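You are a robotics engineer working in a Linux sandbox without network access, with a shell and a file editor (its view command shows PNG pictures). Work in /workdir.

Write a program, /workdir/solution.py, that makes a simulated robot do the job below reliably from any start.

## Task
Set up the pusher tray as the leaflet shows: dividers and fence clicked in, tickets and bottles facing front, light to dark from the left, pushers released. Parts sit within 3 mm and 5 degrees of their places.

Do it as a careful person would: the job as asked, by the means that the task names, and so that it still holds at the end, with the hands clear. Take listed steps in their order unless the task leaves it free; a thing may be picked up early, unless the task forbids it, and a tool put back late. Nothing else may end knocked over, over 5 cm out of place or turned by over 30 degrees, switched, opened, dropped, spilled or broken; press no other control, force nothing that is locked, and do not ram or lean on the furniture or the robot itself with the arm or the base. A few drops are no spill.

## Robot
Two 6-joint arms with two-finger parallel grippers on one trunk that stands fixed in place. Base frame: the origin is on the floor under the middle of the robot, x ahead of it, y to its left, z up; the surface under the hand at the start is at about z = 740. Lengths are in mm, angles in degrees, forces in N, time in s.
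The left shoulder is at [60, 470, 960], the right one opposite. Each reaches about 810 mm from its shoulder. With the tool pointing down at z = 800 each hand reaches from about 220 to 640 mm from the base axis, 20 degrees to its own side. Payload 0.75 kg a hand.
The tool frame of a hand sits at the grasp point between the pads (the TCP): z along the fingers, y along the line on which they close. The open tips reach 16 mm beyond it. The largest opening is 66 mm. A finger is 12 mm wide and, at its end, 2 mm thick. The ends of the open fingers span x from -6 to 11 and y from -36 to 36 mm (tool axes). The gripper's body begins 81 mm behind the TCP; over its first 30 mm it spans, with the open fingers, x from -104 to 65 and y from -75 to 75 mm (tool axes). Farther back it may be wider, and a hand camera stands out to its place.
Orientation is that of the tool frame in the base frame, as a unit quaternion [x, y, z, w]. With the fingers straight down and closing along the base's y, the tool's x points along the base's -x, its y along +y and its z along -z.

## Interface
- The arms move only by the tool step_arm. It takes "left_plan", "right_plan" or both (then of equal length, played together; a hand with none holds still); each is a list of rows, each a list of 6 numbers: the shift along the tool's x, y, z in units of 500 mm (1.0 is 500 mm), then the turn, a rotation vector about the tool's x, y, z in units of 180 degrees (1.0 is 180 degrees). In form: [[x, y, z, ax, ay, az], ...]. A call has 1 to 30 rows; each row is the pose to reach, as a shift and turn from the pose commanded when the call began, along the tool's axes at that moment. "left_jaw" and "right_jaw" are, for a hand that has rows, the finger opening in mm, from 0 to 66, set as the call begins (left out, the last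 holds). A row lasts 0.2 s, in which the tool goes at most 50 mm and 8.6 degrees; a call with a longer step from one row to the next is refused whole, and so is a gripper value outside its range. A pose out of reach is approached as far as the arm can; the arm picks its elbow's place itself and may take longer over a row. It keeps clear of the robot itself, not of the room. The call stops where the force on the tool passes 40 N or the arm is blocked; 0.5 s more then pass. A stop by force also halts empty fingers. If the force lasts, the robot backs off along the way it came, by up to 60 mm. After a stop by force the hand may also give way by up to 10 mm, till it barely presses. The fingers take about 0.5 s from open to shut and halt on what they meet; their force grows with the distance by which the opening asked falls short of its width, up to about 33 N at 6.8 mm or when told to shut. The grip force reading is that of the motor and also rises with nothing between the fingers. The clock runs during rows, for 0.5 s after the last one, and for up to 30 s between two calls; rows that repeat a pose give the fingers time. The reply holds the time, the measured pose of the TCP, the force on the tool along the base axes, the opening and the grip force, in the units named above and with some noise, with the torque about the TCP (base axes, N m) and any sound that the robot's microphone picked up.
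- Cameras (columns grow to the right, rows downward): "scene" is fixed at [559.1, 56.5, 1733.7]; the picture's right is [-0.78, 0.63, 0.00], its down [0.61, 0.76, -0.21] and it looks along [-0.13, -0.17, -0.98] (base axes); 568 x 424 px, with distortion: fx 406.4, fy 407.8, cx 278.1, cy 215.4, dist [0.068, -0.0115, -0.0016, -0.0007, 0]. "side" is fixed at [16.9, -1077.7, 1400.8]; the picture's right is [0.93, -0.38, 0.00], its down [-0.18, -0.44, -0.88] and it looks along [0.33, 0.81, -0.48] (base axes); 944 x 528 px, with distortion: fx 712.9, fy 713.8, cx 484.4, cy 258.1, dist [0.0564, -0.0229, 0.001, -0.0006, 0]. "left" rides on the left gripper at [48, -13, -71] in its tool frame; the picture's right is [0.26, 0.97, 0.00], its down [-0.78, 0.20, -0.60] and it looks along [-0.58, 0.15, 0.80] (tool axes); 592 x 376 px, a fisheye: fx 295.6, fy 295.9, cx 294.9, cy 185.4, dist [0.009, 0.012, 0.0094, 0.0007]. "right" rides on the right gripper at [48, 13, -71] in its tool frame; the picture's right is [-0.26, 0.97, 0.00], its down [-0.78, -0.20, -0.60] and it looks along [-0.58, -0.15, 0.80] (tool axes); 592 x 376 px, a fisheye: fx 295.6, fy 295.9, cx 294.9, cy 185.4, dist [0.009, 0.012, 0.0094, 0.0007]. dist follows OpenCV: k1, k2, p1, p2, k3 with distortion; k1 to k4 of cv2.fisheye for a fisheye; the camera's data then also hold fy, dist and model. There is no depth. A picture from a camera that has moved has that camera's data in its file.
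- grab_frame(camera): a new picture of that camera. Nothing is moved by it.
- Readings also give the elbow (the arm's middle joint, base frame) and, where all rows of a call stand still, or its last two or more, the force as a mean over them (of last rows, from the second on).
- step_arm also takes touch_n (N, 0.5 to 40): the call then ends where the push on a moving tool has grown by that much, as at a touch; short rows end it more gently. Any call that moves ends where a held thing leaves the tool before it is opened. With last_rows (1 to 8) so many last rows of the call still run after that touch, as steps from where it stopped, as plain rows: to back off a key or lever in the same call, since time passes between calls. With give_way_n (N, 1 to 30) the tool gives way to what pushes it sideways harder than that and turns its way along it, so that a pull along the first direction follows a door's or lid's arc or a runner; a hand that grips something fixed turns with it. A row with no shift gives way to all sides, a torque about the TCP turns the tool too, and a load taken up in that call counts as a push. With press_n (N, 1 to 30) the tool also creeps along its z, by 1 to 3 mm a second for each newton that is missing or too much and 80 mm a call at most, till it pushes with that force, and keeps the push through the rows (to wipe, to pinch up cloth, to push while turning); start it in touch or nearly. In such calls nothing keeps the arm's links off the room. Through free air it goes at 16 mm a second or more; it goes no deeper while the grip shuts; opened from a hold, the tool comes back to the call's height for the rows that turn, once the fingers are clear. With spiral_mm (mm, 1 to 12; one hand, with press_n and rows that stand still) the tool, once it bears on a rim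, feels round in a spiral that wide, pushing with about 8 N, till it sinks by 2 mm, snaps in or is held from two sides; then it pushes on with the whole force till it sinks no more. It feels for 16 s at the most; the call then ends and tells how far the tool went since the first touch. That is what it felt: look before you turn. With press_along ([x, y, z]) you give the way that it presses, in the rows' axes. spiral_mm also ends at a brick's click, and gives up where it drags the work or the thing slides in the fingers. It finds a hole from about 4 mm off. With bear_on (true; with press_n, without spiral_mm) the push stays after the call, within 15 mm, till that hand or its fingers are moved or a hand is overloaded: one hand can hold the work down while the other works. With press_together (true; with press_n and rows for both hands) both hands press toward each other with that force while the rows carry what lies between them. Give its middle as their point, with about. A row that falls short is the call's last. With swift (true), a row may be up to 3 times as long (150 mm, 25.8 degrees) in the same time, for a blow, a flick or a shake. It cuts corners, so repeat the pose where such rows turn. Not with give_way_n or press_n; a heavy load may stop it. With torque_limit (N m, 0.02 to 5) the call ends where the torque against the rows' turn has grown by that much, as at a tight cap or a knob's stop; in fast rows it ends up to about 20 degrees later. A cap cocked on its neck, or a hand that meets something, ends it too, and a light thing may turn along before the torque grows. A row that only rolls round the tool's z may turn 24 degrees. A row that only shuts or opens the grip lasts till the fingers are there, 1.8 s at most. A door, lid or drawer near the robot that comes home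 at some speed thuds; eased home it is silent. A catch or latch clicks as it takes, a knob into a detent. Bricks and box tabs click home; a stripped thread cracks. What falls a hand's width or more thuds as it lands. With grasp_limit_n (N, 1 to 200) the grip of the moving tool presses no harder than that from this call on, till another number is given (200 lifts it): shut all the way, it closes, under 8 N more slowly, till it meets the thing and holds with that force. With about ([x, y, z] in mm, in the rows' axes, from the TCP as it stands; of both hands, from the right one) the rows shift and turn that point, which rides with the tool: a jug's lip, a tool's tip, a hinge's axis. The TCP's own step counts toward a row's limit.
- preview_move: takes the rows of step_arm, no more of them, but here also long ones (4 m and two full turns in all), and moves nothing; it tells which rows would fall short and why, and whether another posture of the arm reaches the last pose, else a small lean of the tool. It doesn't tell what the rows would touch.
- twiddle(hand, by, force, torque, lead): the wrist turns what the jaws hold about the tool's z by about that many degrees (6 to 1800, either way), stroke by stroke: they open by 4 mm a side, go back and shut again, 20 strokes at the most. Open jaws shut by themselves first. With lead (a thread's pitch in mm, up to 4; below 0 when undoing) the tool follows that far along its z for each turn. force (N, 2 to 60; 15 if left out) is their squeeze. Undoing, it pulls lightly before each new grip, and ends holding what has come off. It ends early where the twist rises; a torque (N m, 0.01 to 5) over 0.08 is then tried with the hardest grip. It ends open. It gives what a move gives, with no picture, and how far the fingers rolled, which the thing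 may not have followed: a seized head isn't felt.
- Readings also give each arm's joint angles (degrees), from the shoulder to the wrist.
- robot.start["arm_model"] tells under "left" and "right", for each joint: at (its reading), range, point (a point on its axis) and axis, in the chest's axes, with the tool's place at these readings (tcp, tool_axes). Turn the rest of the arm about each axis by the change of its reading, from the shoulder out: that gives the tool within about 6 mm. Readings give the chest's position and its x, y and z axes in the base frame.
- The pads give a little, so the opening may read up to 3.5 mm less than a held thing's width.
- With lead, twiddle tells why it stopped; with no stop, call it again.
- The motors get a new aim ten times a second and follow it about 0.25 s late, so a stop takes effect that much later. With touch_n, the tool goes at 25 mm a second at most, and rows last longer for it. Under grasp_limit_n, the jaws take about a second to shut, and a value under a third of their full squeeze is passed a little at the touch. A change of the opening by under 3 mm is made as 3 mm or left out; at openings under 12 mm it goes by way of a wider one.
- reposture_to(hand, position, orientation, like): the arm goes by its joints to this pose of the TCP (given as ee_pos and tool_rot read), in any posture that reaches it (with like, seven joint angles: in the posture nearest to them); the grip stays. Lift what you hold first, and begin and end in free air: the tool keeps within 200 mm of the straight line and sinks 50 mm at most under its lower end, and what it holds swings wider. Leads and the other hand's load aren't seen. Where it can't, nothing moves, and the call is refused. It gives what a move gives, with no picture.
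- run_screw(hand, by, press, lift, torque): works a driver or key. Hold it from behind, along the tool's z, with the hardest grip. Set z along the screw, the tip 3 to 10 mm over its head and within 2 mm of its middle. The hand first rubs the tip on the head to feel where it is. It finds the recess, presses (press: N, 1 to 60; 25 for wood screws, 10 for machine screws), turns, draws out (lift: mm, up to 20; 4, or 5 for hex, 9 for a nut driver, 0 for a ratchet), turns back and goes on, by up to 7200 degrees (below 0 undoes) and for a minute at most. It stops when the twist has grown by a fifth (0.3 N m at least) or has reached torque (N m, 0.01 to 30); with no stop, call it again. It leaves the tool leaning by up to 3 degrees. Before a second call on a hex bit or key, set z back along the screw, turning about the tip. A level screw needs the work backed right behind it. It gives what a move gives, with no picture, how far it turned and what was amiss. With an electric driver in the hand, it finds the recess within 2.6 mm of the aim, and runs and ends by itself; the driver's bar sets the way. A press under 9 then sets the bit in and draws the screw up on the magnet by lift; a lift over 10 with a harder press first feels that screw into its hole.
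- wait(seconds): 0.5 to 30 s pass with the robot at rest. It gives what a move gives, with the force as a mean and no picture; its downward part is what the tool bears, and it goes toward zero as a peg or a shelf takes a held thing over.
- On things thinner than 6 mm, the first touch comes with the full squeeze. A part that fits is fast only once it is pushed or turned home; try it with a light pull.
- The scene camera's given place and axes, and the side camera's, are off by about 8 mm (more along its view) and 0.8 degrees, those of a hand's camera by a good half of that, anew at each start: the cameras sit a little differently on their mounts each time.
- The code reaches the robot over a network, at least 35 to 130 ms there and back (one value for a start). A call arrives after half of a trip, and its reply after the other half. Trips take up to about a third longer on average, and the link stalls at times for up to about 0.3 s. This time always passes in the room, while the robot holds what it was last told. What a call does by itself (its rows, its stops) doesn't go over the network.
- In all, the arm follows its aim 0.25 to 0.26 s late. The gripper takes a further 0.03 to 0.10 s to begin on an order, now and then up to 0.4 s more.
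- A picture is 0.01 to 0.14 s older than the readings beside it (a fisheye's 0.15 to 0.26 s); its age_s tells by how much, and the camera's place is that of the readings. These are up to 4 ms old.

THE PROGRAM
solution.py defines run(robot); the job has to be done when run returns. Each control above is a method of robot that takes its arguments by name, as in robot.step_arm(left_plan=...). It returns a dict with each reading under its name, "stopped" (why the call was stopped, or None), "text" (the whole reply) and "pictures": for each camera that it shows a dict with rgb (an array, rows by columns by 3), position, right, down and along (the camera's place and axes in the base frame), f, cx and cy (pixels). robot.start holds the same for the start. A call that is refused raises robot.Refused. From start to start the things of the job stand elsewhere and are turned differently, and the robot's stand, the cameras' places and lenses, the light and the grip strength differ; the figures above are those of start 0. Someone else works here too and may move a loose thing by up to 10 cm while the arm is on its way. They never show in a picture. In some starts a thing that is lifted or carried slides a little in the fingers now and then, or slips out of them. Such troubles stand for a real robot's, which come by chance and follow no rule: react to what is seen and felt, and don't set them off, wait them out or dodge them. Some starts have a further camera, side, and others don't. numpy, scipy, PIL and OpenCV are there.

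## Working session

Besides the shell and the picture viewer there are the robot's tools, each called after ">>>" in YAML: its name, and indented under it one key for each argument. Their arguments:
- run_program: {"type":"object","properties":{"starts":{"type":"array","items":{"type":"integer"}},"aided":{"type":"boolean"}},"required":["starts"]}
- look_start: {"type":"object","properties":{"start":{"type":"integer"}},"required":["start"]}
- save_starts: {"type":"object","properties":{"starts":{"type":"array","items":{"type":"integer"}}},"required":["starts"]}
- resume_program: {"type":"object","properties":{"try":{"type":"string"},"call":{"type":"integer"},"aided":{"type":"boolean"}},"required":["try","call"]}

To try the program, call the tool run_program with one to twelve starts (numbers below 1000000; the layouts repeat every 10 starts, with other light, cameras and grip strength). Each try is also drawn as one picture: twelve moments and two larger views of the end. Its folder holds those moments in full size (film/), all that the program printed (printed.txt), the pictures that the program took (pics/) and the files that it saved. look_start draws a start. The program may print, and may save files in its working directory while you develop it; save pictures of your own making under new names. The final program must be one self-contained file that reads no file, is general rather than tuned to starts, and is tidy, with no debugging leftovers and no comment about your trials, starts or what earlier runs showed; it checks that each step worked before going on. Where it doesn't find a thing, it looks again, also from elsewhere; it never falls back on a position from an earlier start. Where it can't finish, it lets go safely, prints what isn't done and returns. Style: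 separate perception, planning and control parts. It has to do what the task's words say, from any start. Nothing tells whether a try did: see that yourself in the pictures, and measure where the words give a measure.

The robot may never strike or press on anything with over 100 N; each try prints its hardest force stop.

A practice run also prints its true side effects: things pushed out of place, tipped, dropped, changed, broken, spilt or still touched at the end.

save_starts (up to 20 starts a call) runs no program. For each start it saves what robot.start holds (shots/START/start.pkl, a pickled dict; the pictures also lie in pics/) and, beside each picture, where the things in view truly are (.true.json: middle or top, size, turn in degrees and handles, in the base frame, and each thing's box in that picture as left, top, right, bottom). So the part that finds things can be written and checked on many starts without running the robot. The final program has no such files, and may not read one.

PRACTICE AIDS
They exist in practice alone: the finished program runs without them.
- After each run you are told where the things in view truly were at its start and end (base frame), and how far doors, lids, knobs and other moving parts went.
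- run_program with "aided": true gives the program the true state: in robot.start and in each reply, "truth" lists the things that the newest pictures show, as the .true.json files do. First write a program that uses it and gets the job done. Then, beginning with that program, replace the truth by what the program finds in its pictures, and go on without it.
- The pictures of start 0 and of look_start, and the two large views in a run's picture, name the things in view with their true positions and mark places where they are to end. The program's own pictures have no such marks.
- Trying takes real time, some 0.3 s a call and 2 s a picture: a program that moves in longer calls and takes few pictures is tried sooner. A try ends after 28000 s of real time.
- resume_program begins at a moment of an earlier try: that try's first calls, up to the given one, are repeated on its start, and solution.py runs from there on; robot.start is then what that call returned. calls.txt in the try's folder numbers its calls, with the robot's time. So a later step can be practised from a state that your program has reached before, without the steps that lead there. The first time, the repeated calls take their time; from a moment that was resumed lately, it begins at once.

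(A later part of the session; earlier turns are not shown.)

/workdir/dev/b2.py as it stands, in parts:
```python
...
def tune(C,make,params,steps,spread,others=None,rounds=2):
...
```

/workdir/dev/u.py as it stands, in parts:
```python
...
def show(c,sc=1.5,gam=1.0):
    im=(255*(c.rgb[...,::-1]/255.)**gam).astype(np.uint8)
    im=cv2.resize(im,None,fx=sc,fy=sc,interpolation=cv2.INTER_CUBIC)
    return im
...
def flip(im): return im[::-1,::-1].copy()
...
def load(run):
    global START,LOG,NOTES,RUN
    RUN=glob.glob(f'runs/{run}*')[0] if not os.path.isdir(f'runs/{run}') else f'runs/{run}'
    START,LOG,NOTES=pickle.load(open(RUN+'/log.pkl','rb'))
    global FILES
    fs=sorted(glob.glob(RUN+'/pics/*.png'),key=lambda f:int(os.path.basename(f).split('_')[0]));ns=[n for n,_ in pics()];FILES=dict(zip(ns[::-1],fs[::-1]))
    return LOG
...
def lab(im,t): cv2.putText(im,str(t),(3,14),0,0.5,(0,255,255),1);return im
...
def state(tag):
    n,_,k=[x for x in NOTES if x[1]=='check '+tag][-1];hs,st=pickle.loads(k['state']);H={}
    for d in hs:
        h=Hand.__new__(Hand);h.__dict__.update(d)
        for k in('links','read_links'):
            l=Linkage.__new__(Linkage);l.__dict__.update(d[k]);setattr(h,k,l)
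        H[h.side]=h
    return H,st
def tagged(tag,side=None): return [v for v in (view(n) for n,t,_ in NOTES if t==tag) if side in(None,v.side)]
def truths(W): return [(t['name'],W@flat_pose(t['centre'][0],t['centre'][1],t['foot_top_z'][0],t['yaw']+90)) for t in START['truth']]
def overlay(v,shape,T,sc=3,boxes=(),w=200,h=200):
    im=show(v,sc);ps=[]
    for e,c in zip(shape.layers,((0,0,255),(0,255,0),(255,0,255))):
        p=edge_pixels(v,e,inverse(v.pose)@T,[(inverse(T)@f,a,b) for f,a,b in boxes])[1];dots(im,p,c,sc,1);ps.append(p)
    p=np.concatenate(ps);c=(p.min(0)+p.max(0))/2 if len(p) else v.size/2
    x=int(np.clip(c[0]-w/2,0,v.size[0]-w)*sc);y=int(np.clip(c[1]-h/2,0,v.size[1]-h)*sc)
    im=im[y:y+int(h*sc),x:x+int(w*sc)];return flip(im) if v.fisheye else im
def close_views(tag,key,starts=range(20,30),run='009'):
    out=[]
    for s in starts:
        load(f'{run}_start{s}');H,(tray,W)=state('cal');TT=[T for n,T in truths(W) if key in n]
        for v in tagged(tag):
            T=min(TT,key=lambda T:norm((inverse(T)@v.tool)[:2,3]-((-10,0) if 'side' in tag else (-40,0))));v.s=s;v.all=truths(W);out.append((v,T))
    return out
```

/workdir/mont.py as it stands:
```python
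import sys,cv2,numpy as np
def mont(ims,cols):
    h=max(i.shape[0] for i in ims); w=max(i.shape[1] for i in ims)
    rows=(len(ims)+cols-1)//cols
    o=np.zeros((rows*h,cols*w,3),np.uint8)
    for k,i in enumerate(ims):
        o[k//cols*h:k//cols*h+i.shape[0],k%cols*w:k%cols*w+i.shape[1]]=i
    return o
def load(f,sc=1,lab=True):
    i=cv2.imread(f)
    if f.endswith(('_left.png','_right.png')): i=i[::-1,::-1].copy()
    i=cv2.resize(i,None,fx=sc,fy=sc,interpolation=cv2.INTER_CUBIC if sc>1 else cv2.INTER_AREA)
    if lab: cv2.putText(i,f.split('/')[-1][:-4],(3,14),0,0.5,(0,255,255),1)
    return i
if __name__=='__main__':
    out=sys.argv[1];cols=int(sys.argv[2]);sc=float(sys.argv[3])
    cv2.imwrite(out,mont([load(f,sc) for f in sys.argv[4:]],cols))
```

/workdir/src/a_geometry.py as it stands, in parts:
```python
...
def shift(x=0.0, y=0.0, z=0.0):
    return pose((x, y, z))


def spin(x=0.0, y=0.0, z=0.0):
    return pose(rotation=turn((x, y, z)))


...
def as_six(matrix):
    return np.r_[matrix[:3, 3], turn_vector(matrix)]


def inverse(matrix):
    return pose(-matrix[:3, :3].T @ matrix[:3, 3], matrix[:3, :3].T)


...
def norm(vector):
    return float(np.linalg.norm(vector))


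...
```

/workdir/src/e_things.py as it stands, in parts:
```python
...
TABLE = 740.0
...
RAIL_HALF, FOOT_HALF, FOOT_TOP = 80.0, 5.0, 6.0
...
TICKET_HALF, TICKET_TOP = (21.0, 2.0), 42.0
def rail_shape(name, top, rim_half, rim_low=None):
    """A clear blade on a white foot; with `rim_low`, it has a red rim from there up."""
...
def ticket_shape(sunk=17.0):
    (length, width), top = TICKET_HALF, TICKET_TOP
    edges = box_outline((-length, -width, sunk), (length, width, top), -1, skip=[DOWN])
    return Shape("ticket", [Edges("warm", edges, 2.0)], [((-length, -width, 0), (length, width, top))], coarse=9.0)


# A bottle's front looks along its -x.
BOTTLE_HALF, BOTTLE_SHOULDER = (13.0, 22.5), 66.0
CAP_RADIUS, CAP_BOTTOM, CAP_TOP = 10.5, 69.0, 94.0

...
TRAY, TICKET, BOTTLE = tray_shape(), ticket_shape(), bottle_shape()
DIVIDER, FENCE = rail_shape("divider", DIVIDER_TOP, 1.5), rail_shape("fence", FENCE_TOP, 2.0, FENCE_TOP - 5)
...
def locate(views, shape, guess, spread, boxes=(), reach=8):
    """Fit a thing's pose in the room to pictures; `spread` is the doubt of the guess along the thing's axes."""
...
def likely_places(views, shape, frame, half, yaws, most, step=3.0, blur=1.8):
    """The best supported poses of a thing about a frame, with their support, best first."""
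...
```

View /workdir/v/a.png

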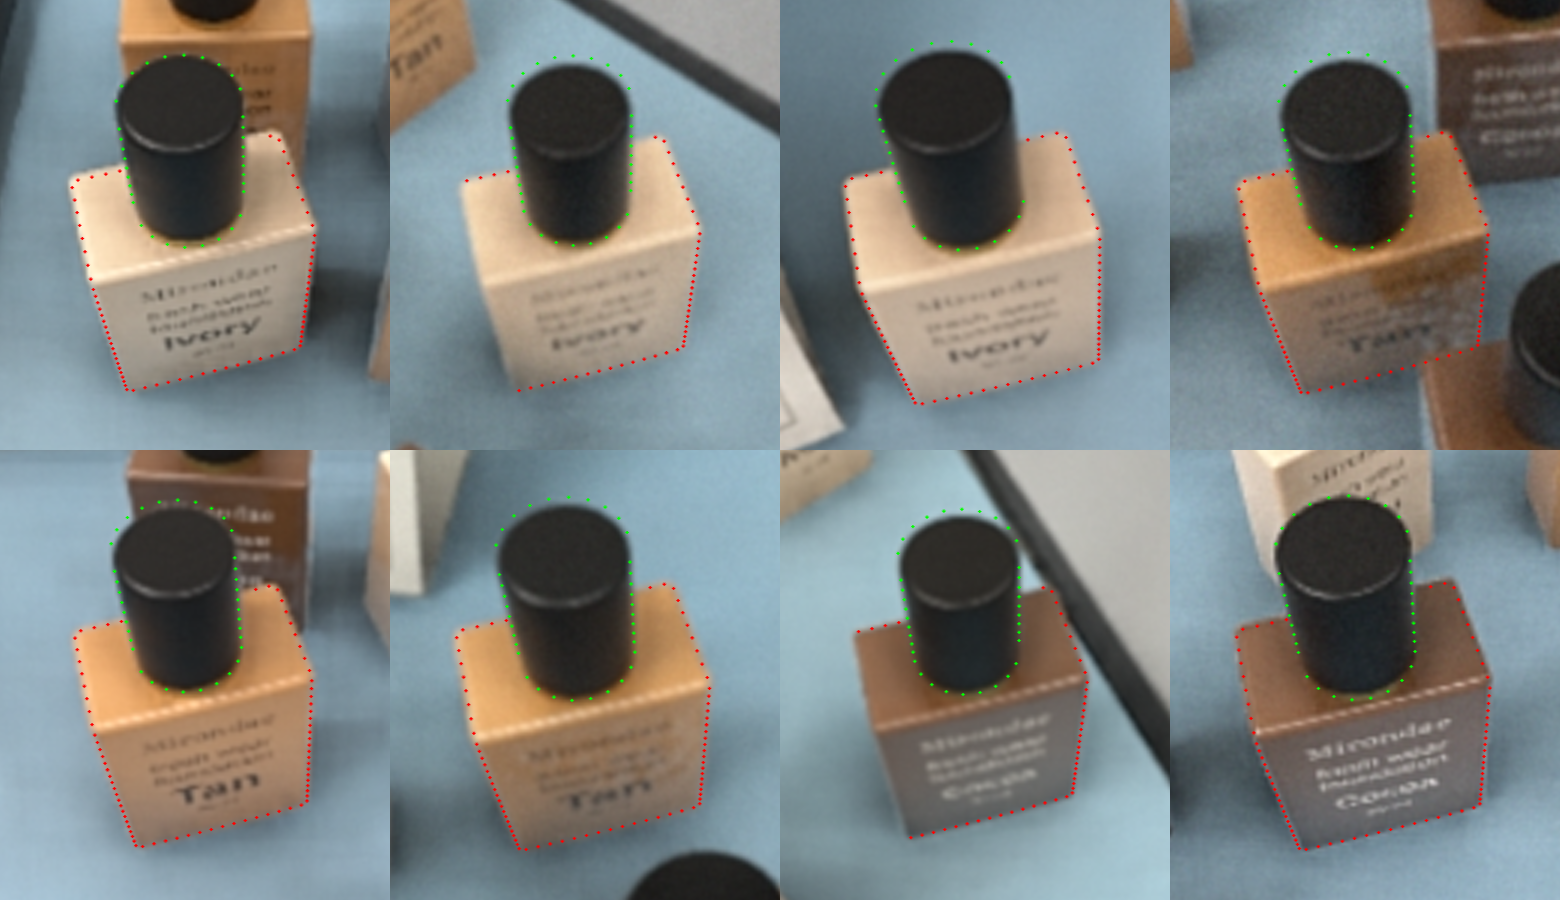

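```bash
cd /workdir && python3 - <<'E'
import re
s=open('src/e_things.py').read()
s=s.replace("BOTTLE_HALF, BOTTLE_SHOULDER = (13.0, 22.5), 66.0","BOTTLE_HALF, BOTTLE_SHOULDER = (12.3, 22.1), 60.5").replace("CAP_RADIUS, CAP_BOTTOM, CAP_TOP = 10.5, 69.0, 94.0","CAP_RADIUS, CAP_BOTTOM, CAP_TOP = 10.8, 63.0, 92.5")
open('src/e_things.py','w').write(s)
E
cat > dev/b4.py <<'E'
exec(open('/workdir/dev/u.py').read())
load('009_start23')
V=tagged('survey')
cv2.imwrite('v/a.png',mont([lab(flip(show(v,1.0)),v.n) for v in V],3))
E
python3 dev/b4.py
```

```text
(no output)
```

View /workdir/v/a.png

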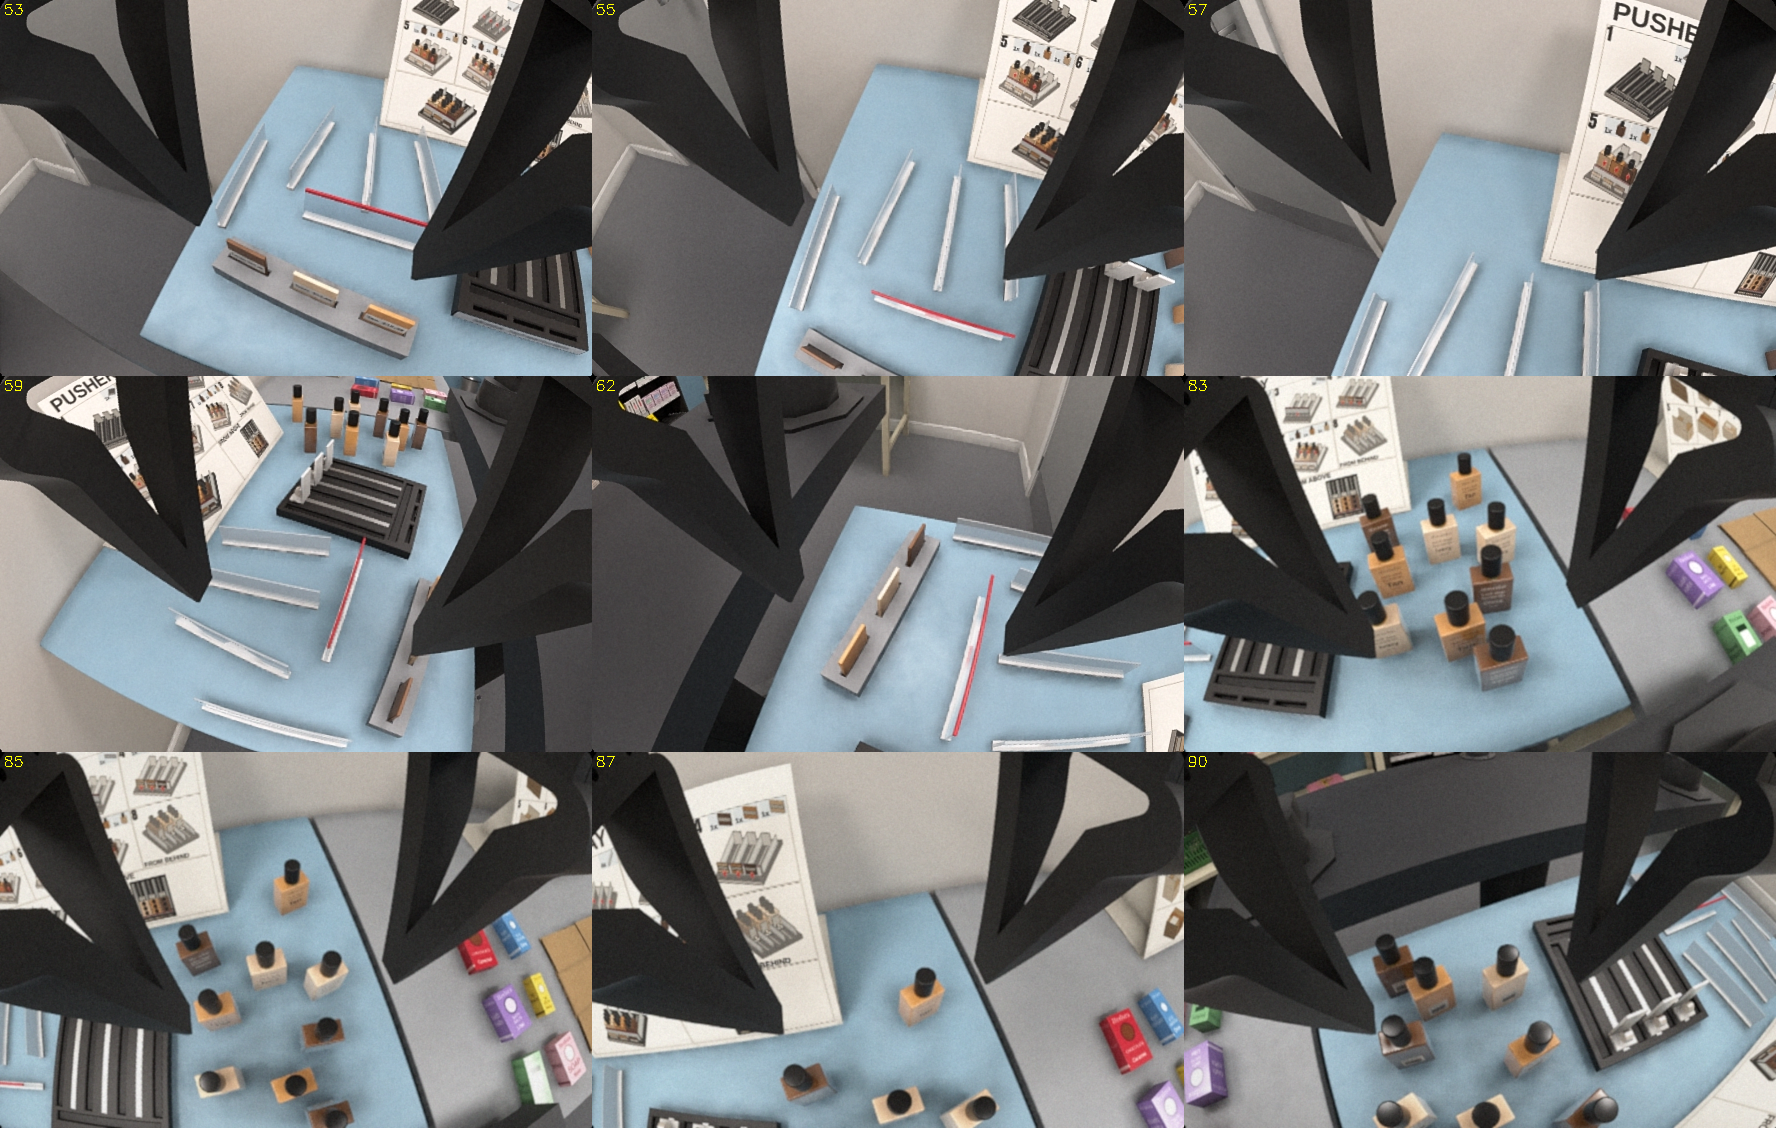

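```bash
cd /workdir && cat > dev/b5.py <<'E'
exec(open('/workdir/dev/u.py').read())
for s in range(20,30):
    load(f'009_start{s}');H,(tray,W)=state('cal');TT=truths(W)
    VL=tagged('survey','left');VR=tagged('survey','right')
    for sh,V,c,half,yaws,n,step in((DIVIDER,VL,(470,190),(200,200),np.arange(-90,90,3),6,3.),(FENCE,VL,(470,190),(200,200),np.arange(-90,90,3),2,3.),(TICKET,VL,(400,190),(200,200),np.arange(-90,90,10),5,3.),(BOTTLE,VR,(440,-300),(220,180),np.arange(-90,90,12),11,3.)):
        t=time.time()
        pl=likely_places(V,sh,shift(*c,TABLE+(5 if sh is TICKET else 0)),half,yaws,n,step);t=time.time()-t
        out=[]
        for p,sc in pl:
            f=locate(V,sh,p,(5,5,1,.5,.5,4),reach=5)
            e=min([norm((f.pose-T)[:2,3]) for nm,T in TT if sh.name in nm] or [0])
            out.append('%.2f/%.2f/%.0f'%(sc,f.share,e))
        print(s,sh.name,'%.1fs'%t,*out,flush=True)
E
time python3 dev/b5.py
```

```text
20 divider 3.4s 0.40/0.71/1 0.36/0.71/1 0.34/0.78/81 0.28/0.65/1 0.26/0.53/118 0.18/0.43/126
20 fence 12.2s 0.48/0.61/0 0.26/0.54/0
20 ticket 1.7s 0.45/0.74/2 0.43/0.55/73 0.42/0.53/89 0.41/0.59/85 0.40/0.67/1
20 bottle 2.9s 0.59/0.65/1 0.56/0.52/2 0.52/0.72/1 0.50/0.83/3 0.50/0.69/1 0.47/0.63/1 0.46/0.77/2 0.42/0.40/1 0.39/0.45/1 0.17/0.16/43 0.17/0.19/28
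21 divider 2.6s 0.37/0.52/196 0.34/0.68/1 0.33/0.80/1 0.27/0.80/95 0.26/0.65/1 0.19/0.28/248
21 fence 10.2s 0.52/0.72/0 0.23/0.41/0
21 ticket 0.9s 0.49/0.77/1 0.49/0.66/84 0.46/0.65/88 0.46/0.71/101 0.44/0.71/67
21 bottle 1.7s 0.56/0.76/1 0.55/0.82/2 0.52/0.84/1 0.50/0.50/1 0.50/0.69/2 0.46/0.57/1 0.46/0.70/1 0.45/0.48/1 0.40/0.86/1 0.22/0.10/92 0.22/0.12/129
22 divider 2.5s 0.36/0.72/0 0.30/0.65/1 0.29/0.57/44 0.26/0.56/0 0.26/0.50/133 0.21/0.32/138
22 fence 9.2s 0.45/0.56/0 0.24/0.46/0
22 ticket 1.1s 0.48/0.78/2 0.37/0.53/82 0.34/0.39/97 0.31/0.71/1 0.30/0.45/81
22 bottle 1.8s 0.57/0.84/5 0.56/0.78/4 0.53/0.55/3 0.53/0.79/4 0.47/0.75/2 0.44/0.43/3 0.43/0.69/3 0.42/0.59/4 0.34/0.66/2 0.21/0.26/22 0.20/0.11/74
23 divider 2.2s 0.32/0.74/79 0.31/0.80/2 0.30/0.57/113 0.30/0.74/2 0.26/0.74/2 0.18/0.40/141
23 fence 8.5s 0.42/0.66/0 0.23/0.48/0
23 ticket 1.0s 0.45/0.68/105 0.45/0.61/96 0.44/0.77/1 0.42/0.62/103 0.42/0.60/98
23 bottle 1.7s 0.62/0.91/2 0.58/0.52/1 0.54/0.85/1 0.51/0.79/1 0.48/0.65/1 0.47/0.73/1 0.45/0.43/1 0.44/0.62/1 0.38/0.31/1 0.19/0.22/132 0.18/0.07/103
24 divider 2.4s 0.35/0.76/2 0.33/0.47/157 0.32/0.70/3 0.29/0.64/3 0.29/0.67/67 0.16/0.27/163
24 fence 8.8s 0.43/0.61/0 0.22/0.36/0
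24 ticket 1.0s 0.47/0.65/70 0.46/0.62/69 0.45/0.74/2 0.44/0.61/82 0.40/0.72/1
24 bottle 1.7s 0.57/0.81/2 0.56/0.89/3 0.55/0.75/2 0.55/0.88/1 0.54/0.52/1 0.51/0.73/2 0.44/0.83/2 0.44/0.36/2 0.42/0.57/1 0.17/0.22/81 0.17/0.16/112
25 divider 2.4s 0.34/0.76/43 0.30/0.74/2 0.28/0.59/2 0.27/0.72/3 0.26/0.52/151 0.19/0.26/151
25 fence 8.7s 0.42/0.51/0 0.25/0.44/0
25 ticket 1.0s 0.39/0.72/1 0.37/0.55/60 0.34/0.30/88 0.34/0.54/2 0.32/0.55/79
25 bottle 1.7s 0.56/0.56/1 0.55/0.73/2 0.47/0.58/2 0.47/0.67/2 0.44/0.80/2 0.41/0.49/2 0.38/0.42/2 0.37/0.37/2 0.29/0.34/2 0.17/0.13/101 0.17/0.07/33
26 divider 2.3s 0.35/0.72/1 0.31/0.51/126 0.31/0.68/3 0.29/0.68/46 0.27/0.82/2 0.20/0.35/147
26 fence 9.9s 0.42/0.56/0 0.22/0.35/0
26 ticket 0.9s 0.47/0.83/1 0.40/0.46/104 0.40/0.55/99 0.37/0.51/102 0.36/0.70/2
26 bottle 1.6s 0.61/0.66/1 0.59/0.76/0 0.52/0.64/0 0.52/0.70/1 0.49/0.71/1 0.47/0.69/1 0.46/0.63/0 0.45/0.59/1 0.40/0.64/1 0.23/0.18/74 0.19/0.12/53
27 divider 2.3s 0.33/0.67/82 0.33/0.71/2 0.29/0.76/3 0.27/0.56/144 0.25/0.71/3 0.15/0.32/124
27 fence 8.1s 0.40/0.65/0 0.22/0.35/0
27 ticket 0.9s 0.51/0.86/2 0.41/0.54/93 0.38/0.54/91 0.38/0.52/97 0.33/0.80/3
27 bottle 1.6s 0.58/0.58/3 0.57/0.79/1 0.57/0.78/4 0.55/0.69/4 0.52/0.38/4 0.48/0.67/2 0.43/0.76/1 0.41/0.81/3 0.36/0.38/3 0.21/0.21/63 0.20/0.31/116
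28 divider 2.0s 0.38/0.80/1 0.37/0.78/1 0.30/0.60/139 0.29/0.78/53 0.28/0.75/0 0.19/0.41/137
28 fence 8.0s 0.42/0.80/0 0.25/0.53/0
28 ticket 0.9s 0.50/0.74/63 0.47/0.71/70 0.46/0.68/62 0.42/0.80/1 0.36/0.72/2
28 bottle 1.6s 0.62/0.88/2 0.57/0.56/1 0.55/0.93/2 0.52/0.75/2 0.51/0.69/1 0.45/0.48/2 0.44/0.71/1 0.38/0.69/3 0.32/0.59/1 0.20/0.27/148 0.18/0.13/128
29 divider 2.0s 0.35/0.74/1 0.32/0.71/3 0.31/0.79/1 0.30/0.59/118 0.24/0.36/178 0.24/0.64/67
29 fence 8.0s 0.47/0.67/0 0.28/0.53/0
29 ticket 0.9s 0.47/0.64/99 0.44/0.78/0 0.43/0.66/90 0.42/0.60/78 0.42/0.47/89
29 bottle 1.6s 0.60/0.79/3 0.56/0.89/2 0.55/0.67/3 0.51/0.79/3 0.44/0.55/3 0.43/0.57/3 0.40/0.61/3 0.40/0.66/1 0.20/0.32/2 0.18/0.16/150 0.18/0.30/172
real	2m41.025s
user	2m40.307s
sys	0m0.816s
```

```bash
cd /workdir && cat > dev/b6.py <<'E'
exec(open('/workdir/dev/u.py').read())
ims=[]
load('009_start23');H,(tray,W)=state('cal');V=tagged('survey','left')
p=likely_places(V,FENCE,shift(400,190,TABLE),(60,60),np.arange(60,120,3),1)[0][0]
f=locate(V,FENCE,p,(5,5,.3,.3,.3,4));print(f.share,f.x)
for v in V[:1]+V[3:5]: ims.append(overlay(v,FENCE,f.pose,sc=3,w=190,h=190))
C=close_views('ticket','ticket',[23])+close_views('ticket side','ticket',[23])[:1]
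for v,T in C[:2]+C[3:]: ims.append(overlay(v,TICKET,locate([v],TICKET,T@spin(z=-90),(3,3,1,.5,.5,2)).pose,sc=3,w=190,h=190))
cv2.imwrite('v/a.png',mont(ims,3))
im=cv2.imread('shots/0/pics/000_side.png');cv2.imwrite('v/b.png',cv2.resize((255*(im[0:190,350:580]/255.)**.55).astype(np.uint8),None,fx=4,fy=4,interpolation=cv2.INTER_CUBIC))
E
ls shots/0/pics; python3 dev/b6.py
```

```text
000_left.json
000_left.png
000_left.true.json
000_right.json
000_right.png
000_right.true.json
000_scene.json
000_scene.png
000_scene.true.json
000_side.json
000_side.png
000_side.true.json
0.6424361493123772 [ 1.04  0.95 -0.02 -0.03  0.07  0.68]
```

View /workdir/v/a.png

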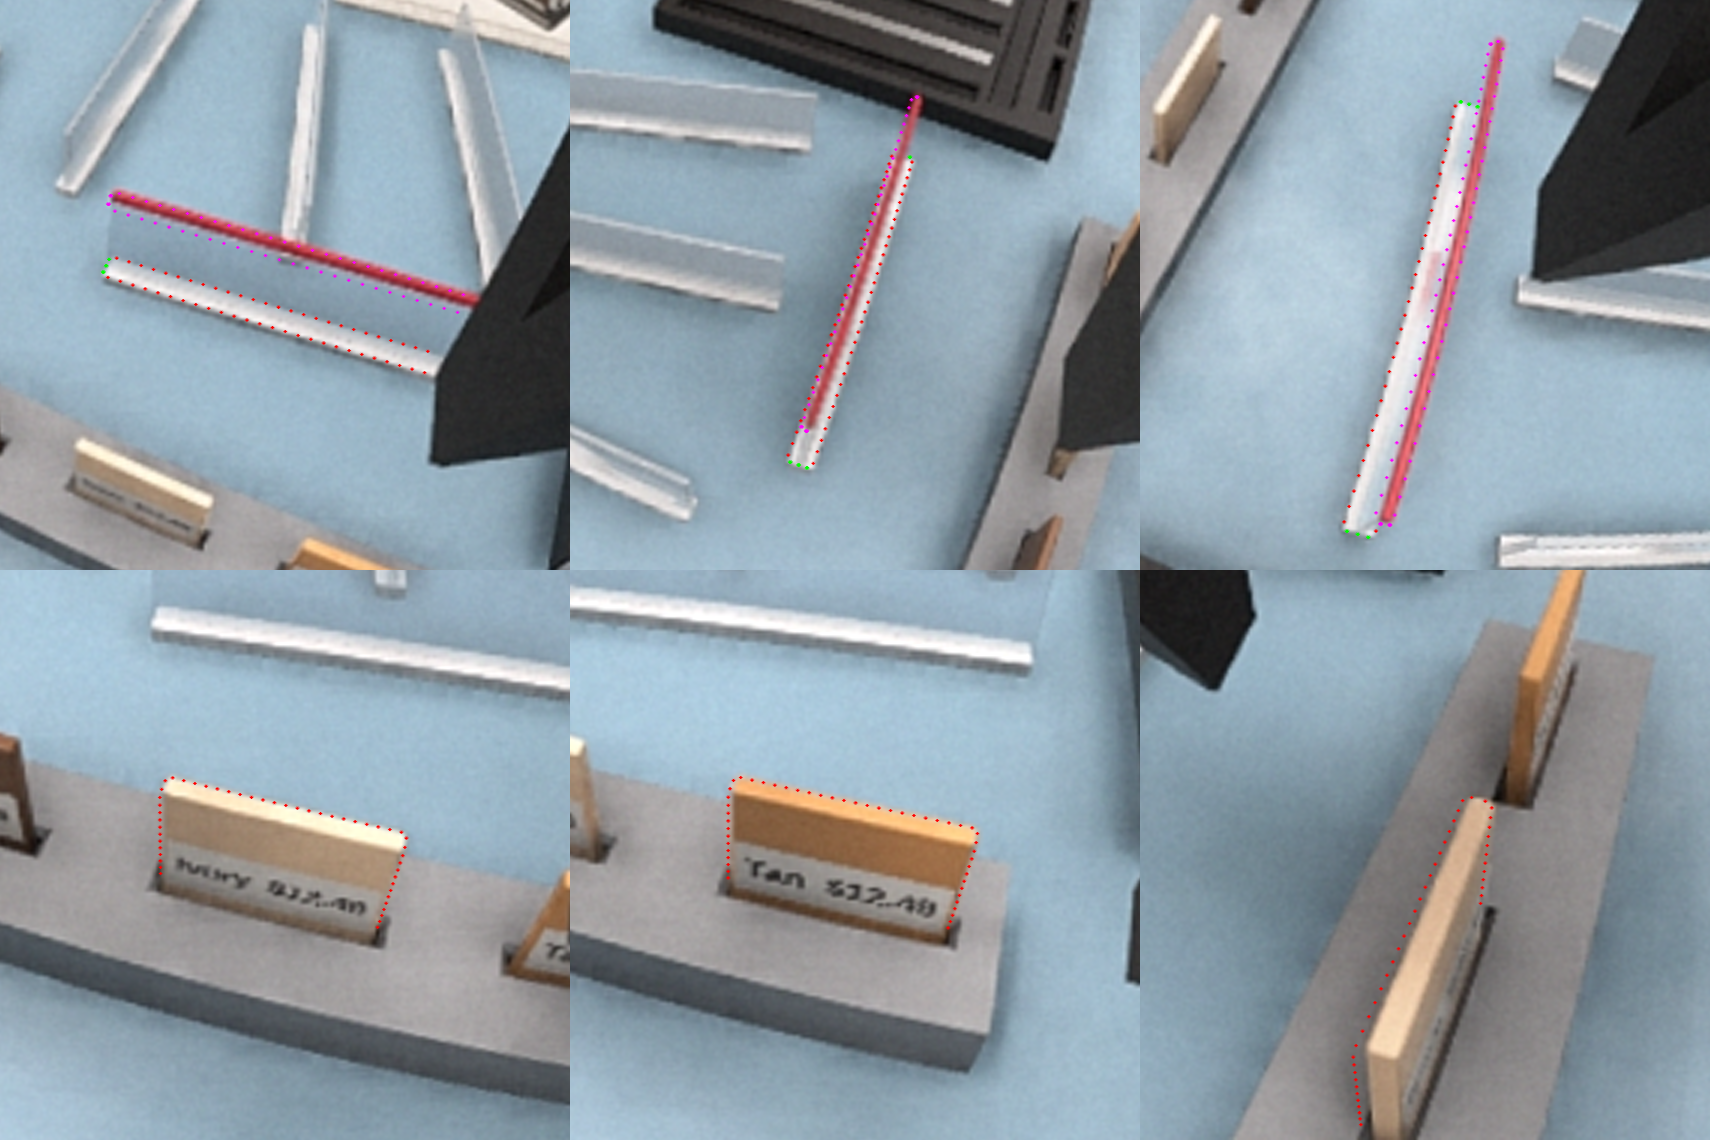

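View /workdir/v/b.png

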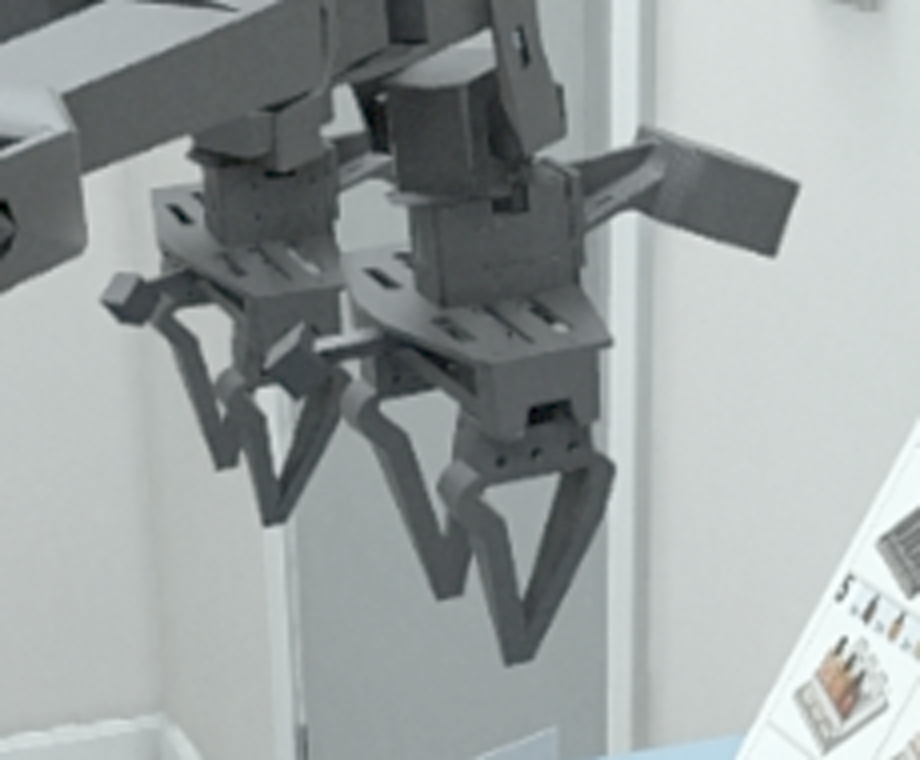

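```bash
cd /workdir && cat > dev/b7.py <<'E'
__name__='x';exec(open('/workdir/dev/b2.py').read())
C=[]
for s in range(20,30):
    load(f'009_start{s}');H,(tray,W)=state('cal');V=tagged('survey','left')
    F0=rail_shape('fence',49,2,44)
    p=likely_places(V[:2],F0,shift(400,190,TABLE),(90,90),np.arange(50,130,4),1)[0][0]
    f=locate(V,F0,p,(5,5,.3,.3,.3,4));print(s,as_six(inverse(W)@f.pose),f.share)
    for v in V+tagged('ticket side')+tagged('ticket'):
        g=locate([v],F0,f.pose,(3,3,1,.3,.3,1),reach=5)
        if g.looked_for>80:C.append((v,f.pose))
print(len(C))
tune(C[::2],lambda:rail_shape('fence',FT,RH,RL),dict(FT=49,RH=2,RL=44,FOOT_HALF=5,FOOT_TOP=6,RAIL_HALF=80),dict(FT=1,RH=.3,RL=1,FOOT_HALF=.3,FOOT_TOP=1,RAIL_HALF=1),(3,3,1.5,.4,.4,1))
C=close_views('divider','divider')
tune(C,lambda:rail_shape('divider',FT,RH),dict(FT=38,RH=1.5,FOOT_HALF=5,FOOT_TOP=6,RAIL_HALF=80),dict(FT=1,RH=.3,FOOT_HALF=.3,FOOT_TOP=1,RAIL_HALF=1),(3,3,1.5,.4,.4,1))
C=[(v,T@spin(z=-90)) for v,T in close_views('ticket','ticket')+close_views('ticket side','ticket')]
tune(C,lambda:ticket_shape(SK),dict(SK=17,TICKET_HALF=(21,2),TICKET_TOP=42),{'TICKET_TOP':.6,('TICKET_HALF',0):.4,('TICKET_HALF',1):.2},(3,3,1.5,1,.4,2))
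E
time python3 dev/b7.py
```

```text
20 [389.06 212.6  739.87   0.04  -0.02  88.25] 0.6010928961748634
21 [355.16 101.3  739.98  -0.05  -0.07  75.35] 0.7029478458049887
22 [367.46 173.47 739.87  -0.     0.17 103.96] 0.6090604026845637
23 [380.96 142.43 739.81  -0.11  -0.    84.62] 0.6272189349112426
24 [386.74 218.07 739.87  -0.04   0.12  87.52] 0.677536231884058
25 [389.76 198.17 739.92  -0.07  -0.13 100.42] 0.583904109589041
26 [357.94 212.22 739.95  -0.17  -0.05  92.75] 0.62
27 [428.69 235.45 739.79  -0.     0.03  94.6 ] 0.6610169491525424
28 [356.61 216.93 739.82  -0.04  -0.06  86.3 ] 0.805607476635514
29 [390.83 183.66 739.84  -0.1   -0.02  85.42] 0.6520076481835564
85
{'FT': 49, 'RH': 2, 'RL': 44, 'FOOT_HALF': 5, 'FOOT_TOP': 6, 'RAIL_HALF': 80} (np.float64(0.7194335853202428), array([ 0.09,  0.15, -0.71, -0.03,  0.01,  0.02]), array([1.11, 0.75, 0.51, 0.1 , 0.08, 0.24]))
{'FT': 48, 'RH': 1.4, 'RL': 45, 'FOOT_HALF': 4.7, 'FOOT_TOP': 5, 'RAIL_HALF': 79} (np.float64(0.9496680827336866), array([0.25, 0.16, 0.2 , 0.01, 0.01, 0.09]), array([0.98, 0.61, 0.39, 0.08, 0.06, 0.16]))
{'FT': 48.5, 'RH': 1.4, 'RL': 44.5, 'FOOT_HALF': 4.85, 'FOOT_TOP': 5.5, 'RAIL_HALF': 79} (np.float64(0.9888286759883741), array([ 0.25,  0.27, -0.05,  0.1 ,  0.02,  0.1 ]), array([0.96, 0.65, 0.43, 0.07, 0.06, 0.16]))
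{'FT': 38, 'RH': 1.5, 'FOOT_HALF': 5, 'FOOT_TOP': 6, 'RAIL_HALF': 80} (np.float64(0.7395405952997727), array([-0.61,  0.36, -0.72, -0.1 ,  0.06, -0.01]), array([1.18, 0.94, 0.47, 0.11, 0.05, 0.35]))
{'FT': 38, 'RH': 1.2, 'FOOT_HALF': 4.7, 'FOOT_TOP': 4, 'RAIL_HALF': 80} (np.float64(0.8165415626160228), array([-0.38,  0.36,  0.13, -0.05,  0.01, -0.04]), array([1.15, 0.9 , 0.34, 0.12, 0.04, 0.35]))
{'FT': 39.0, 'RH': 1.05, 'FOOT_HALF': 5.0, 'FOOT_TOP': 3.5, 'RAIL_HALF': 80} (np.float64(0.8387126637843809), array([-0.23,  0.27,  0.01,  0.04, -0.03, -0.08]), array([1.08, 1.09, 0.38, 0.12, 0.05, 0.36]))
{'SK': 17, 'TICKET_HALF': (21, 2), 'TICKET_TOP': 42} (np.float64(0.6176482836997347), array([ 0.25, -0.33, -0.26,  0.03, -0.  ,  0.24]), array([0.63, 0.93, 0.29, 0.1 , 0.02, 0.54]))
{'SK': 17, 'TICKET_HALF': (21, 1.6), 'TICKET_TOP': 39.6} (np.float64(0.7655080033021104), array([ 0.74,  0.38,  0.14, -0.07,  0.01, -0.  ]), array([0.95, 0.87, 0.36, 0.1 , 0.02, 0.33]))
{'SK': 17, 'TICKET_HALF': (21, 1.6), 'TICKET_TOP': 40.8} (np.float64(0.803838230327592), array([ 0.75,  0.12, -0.14, -0.03,  0.01,  0.  ]), array([0.78, 0.99, 0.36, 0.1 , 0.03, 0.31]))
real	0m49.944s
user	0m49.353s
sys	0m0.616s
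```

```bash
cd /workdir && cat > dev/b8.py <<'E'
exec(open('/workdir/dev/u.py').read())
C=close_views('divider','divider')
FOOT_HALF=4.85;FOOT_TOP=5.5
D=rail_shape('divider',38,1.2)
ims=[]
for v,T in C[::5][:6]:
    f=locate([v],D,T,(3,3,1.5,.4,.4,1));print(f.x,f.share)
    ims.append(overlay(v,D,f.pose,sc=3,w=90,h=300))
cv2.imwrite('v/a.png',mont(ims,6))
E
python3 dev/b8.py
```

```text
[-1.08  0.99 -0.35 -0.27  0.02 -0.28] 0.9363636363636364
[ 1.12  0.88 -0.5  -0.35  0.06 -0.34] 0.9669421487603306
[-1.95  0.54 -0.07 -0.03 -0.01 -0.16] 0.7933884297520661
[-0.89 -1.21 -0.7  -0.04  0.08 -0.39] 0.7768595041322314
[ 1.2  -1.02 -0.99 -0.16  0.11 -0.49] 0.9256198347107438
[ 0.57 -0.54  0.04 -0.09 -0.01 -0.1 ] 0.7933884297520661
```

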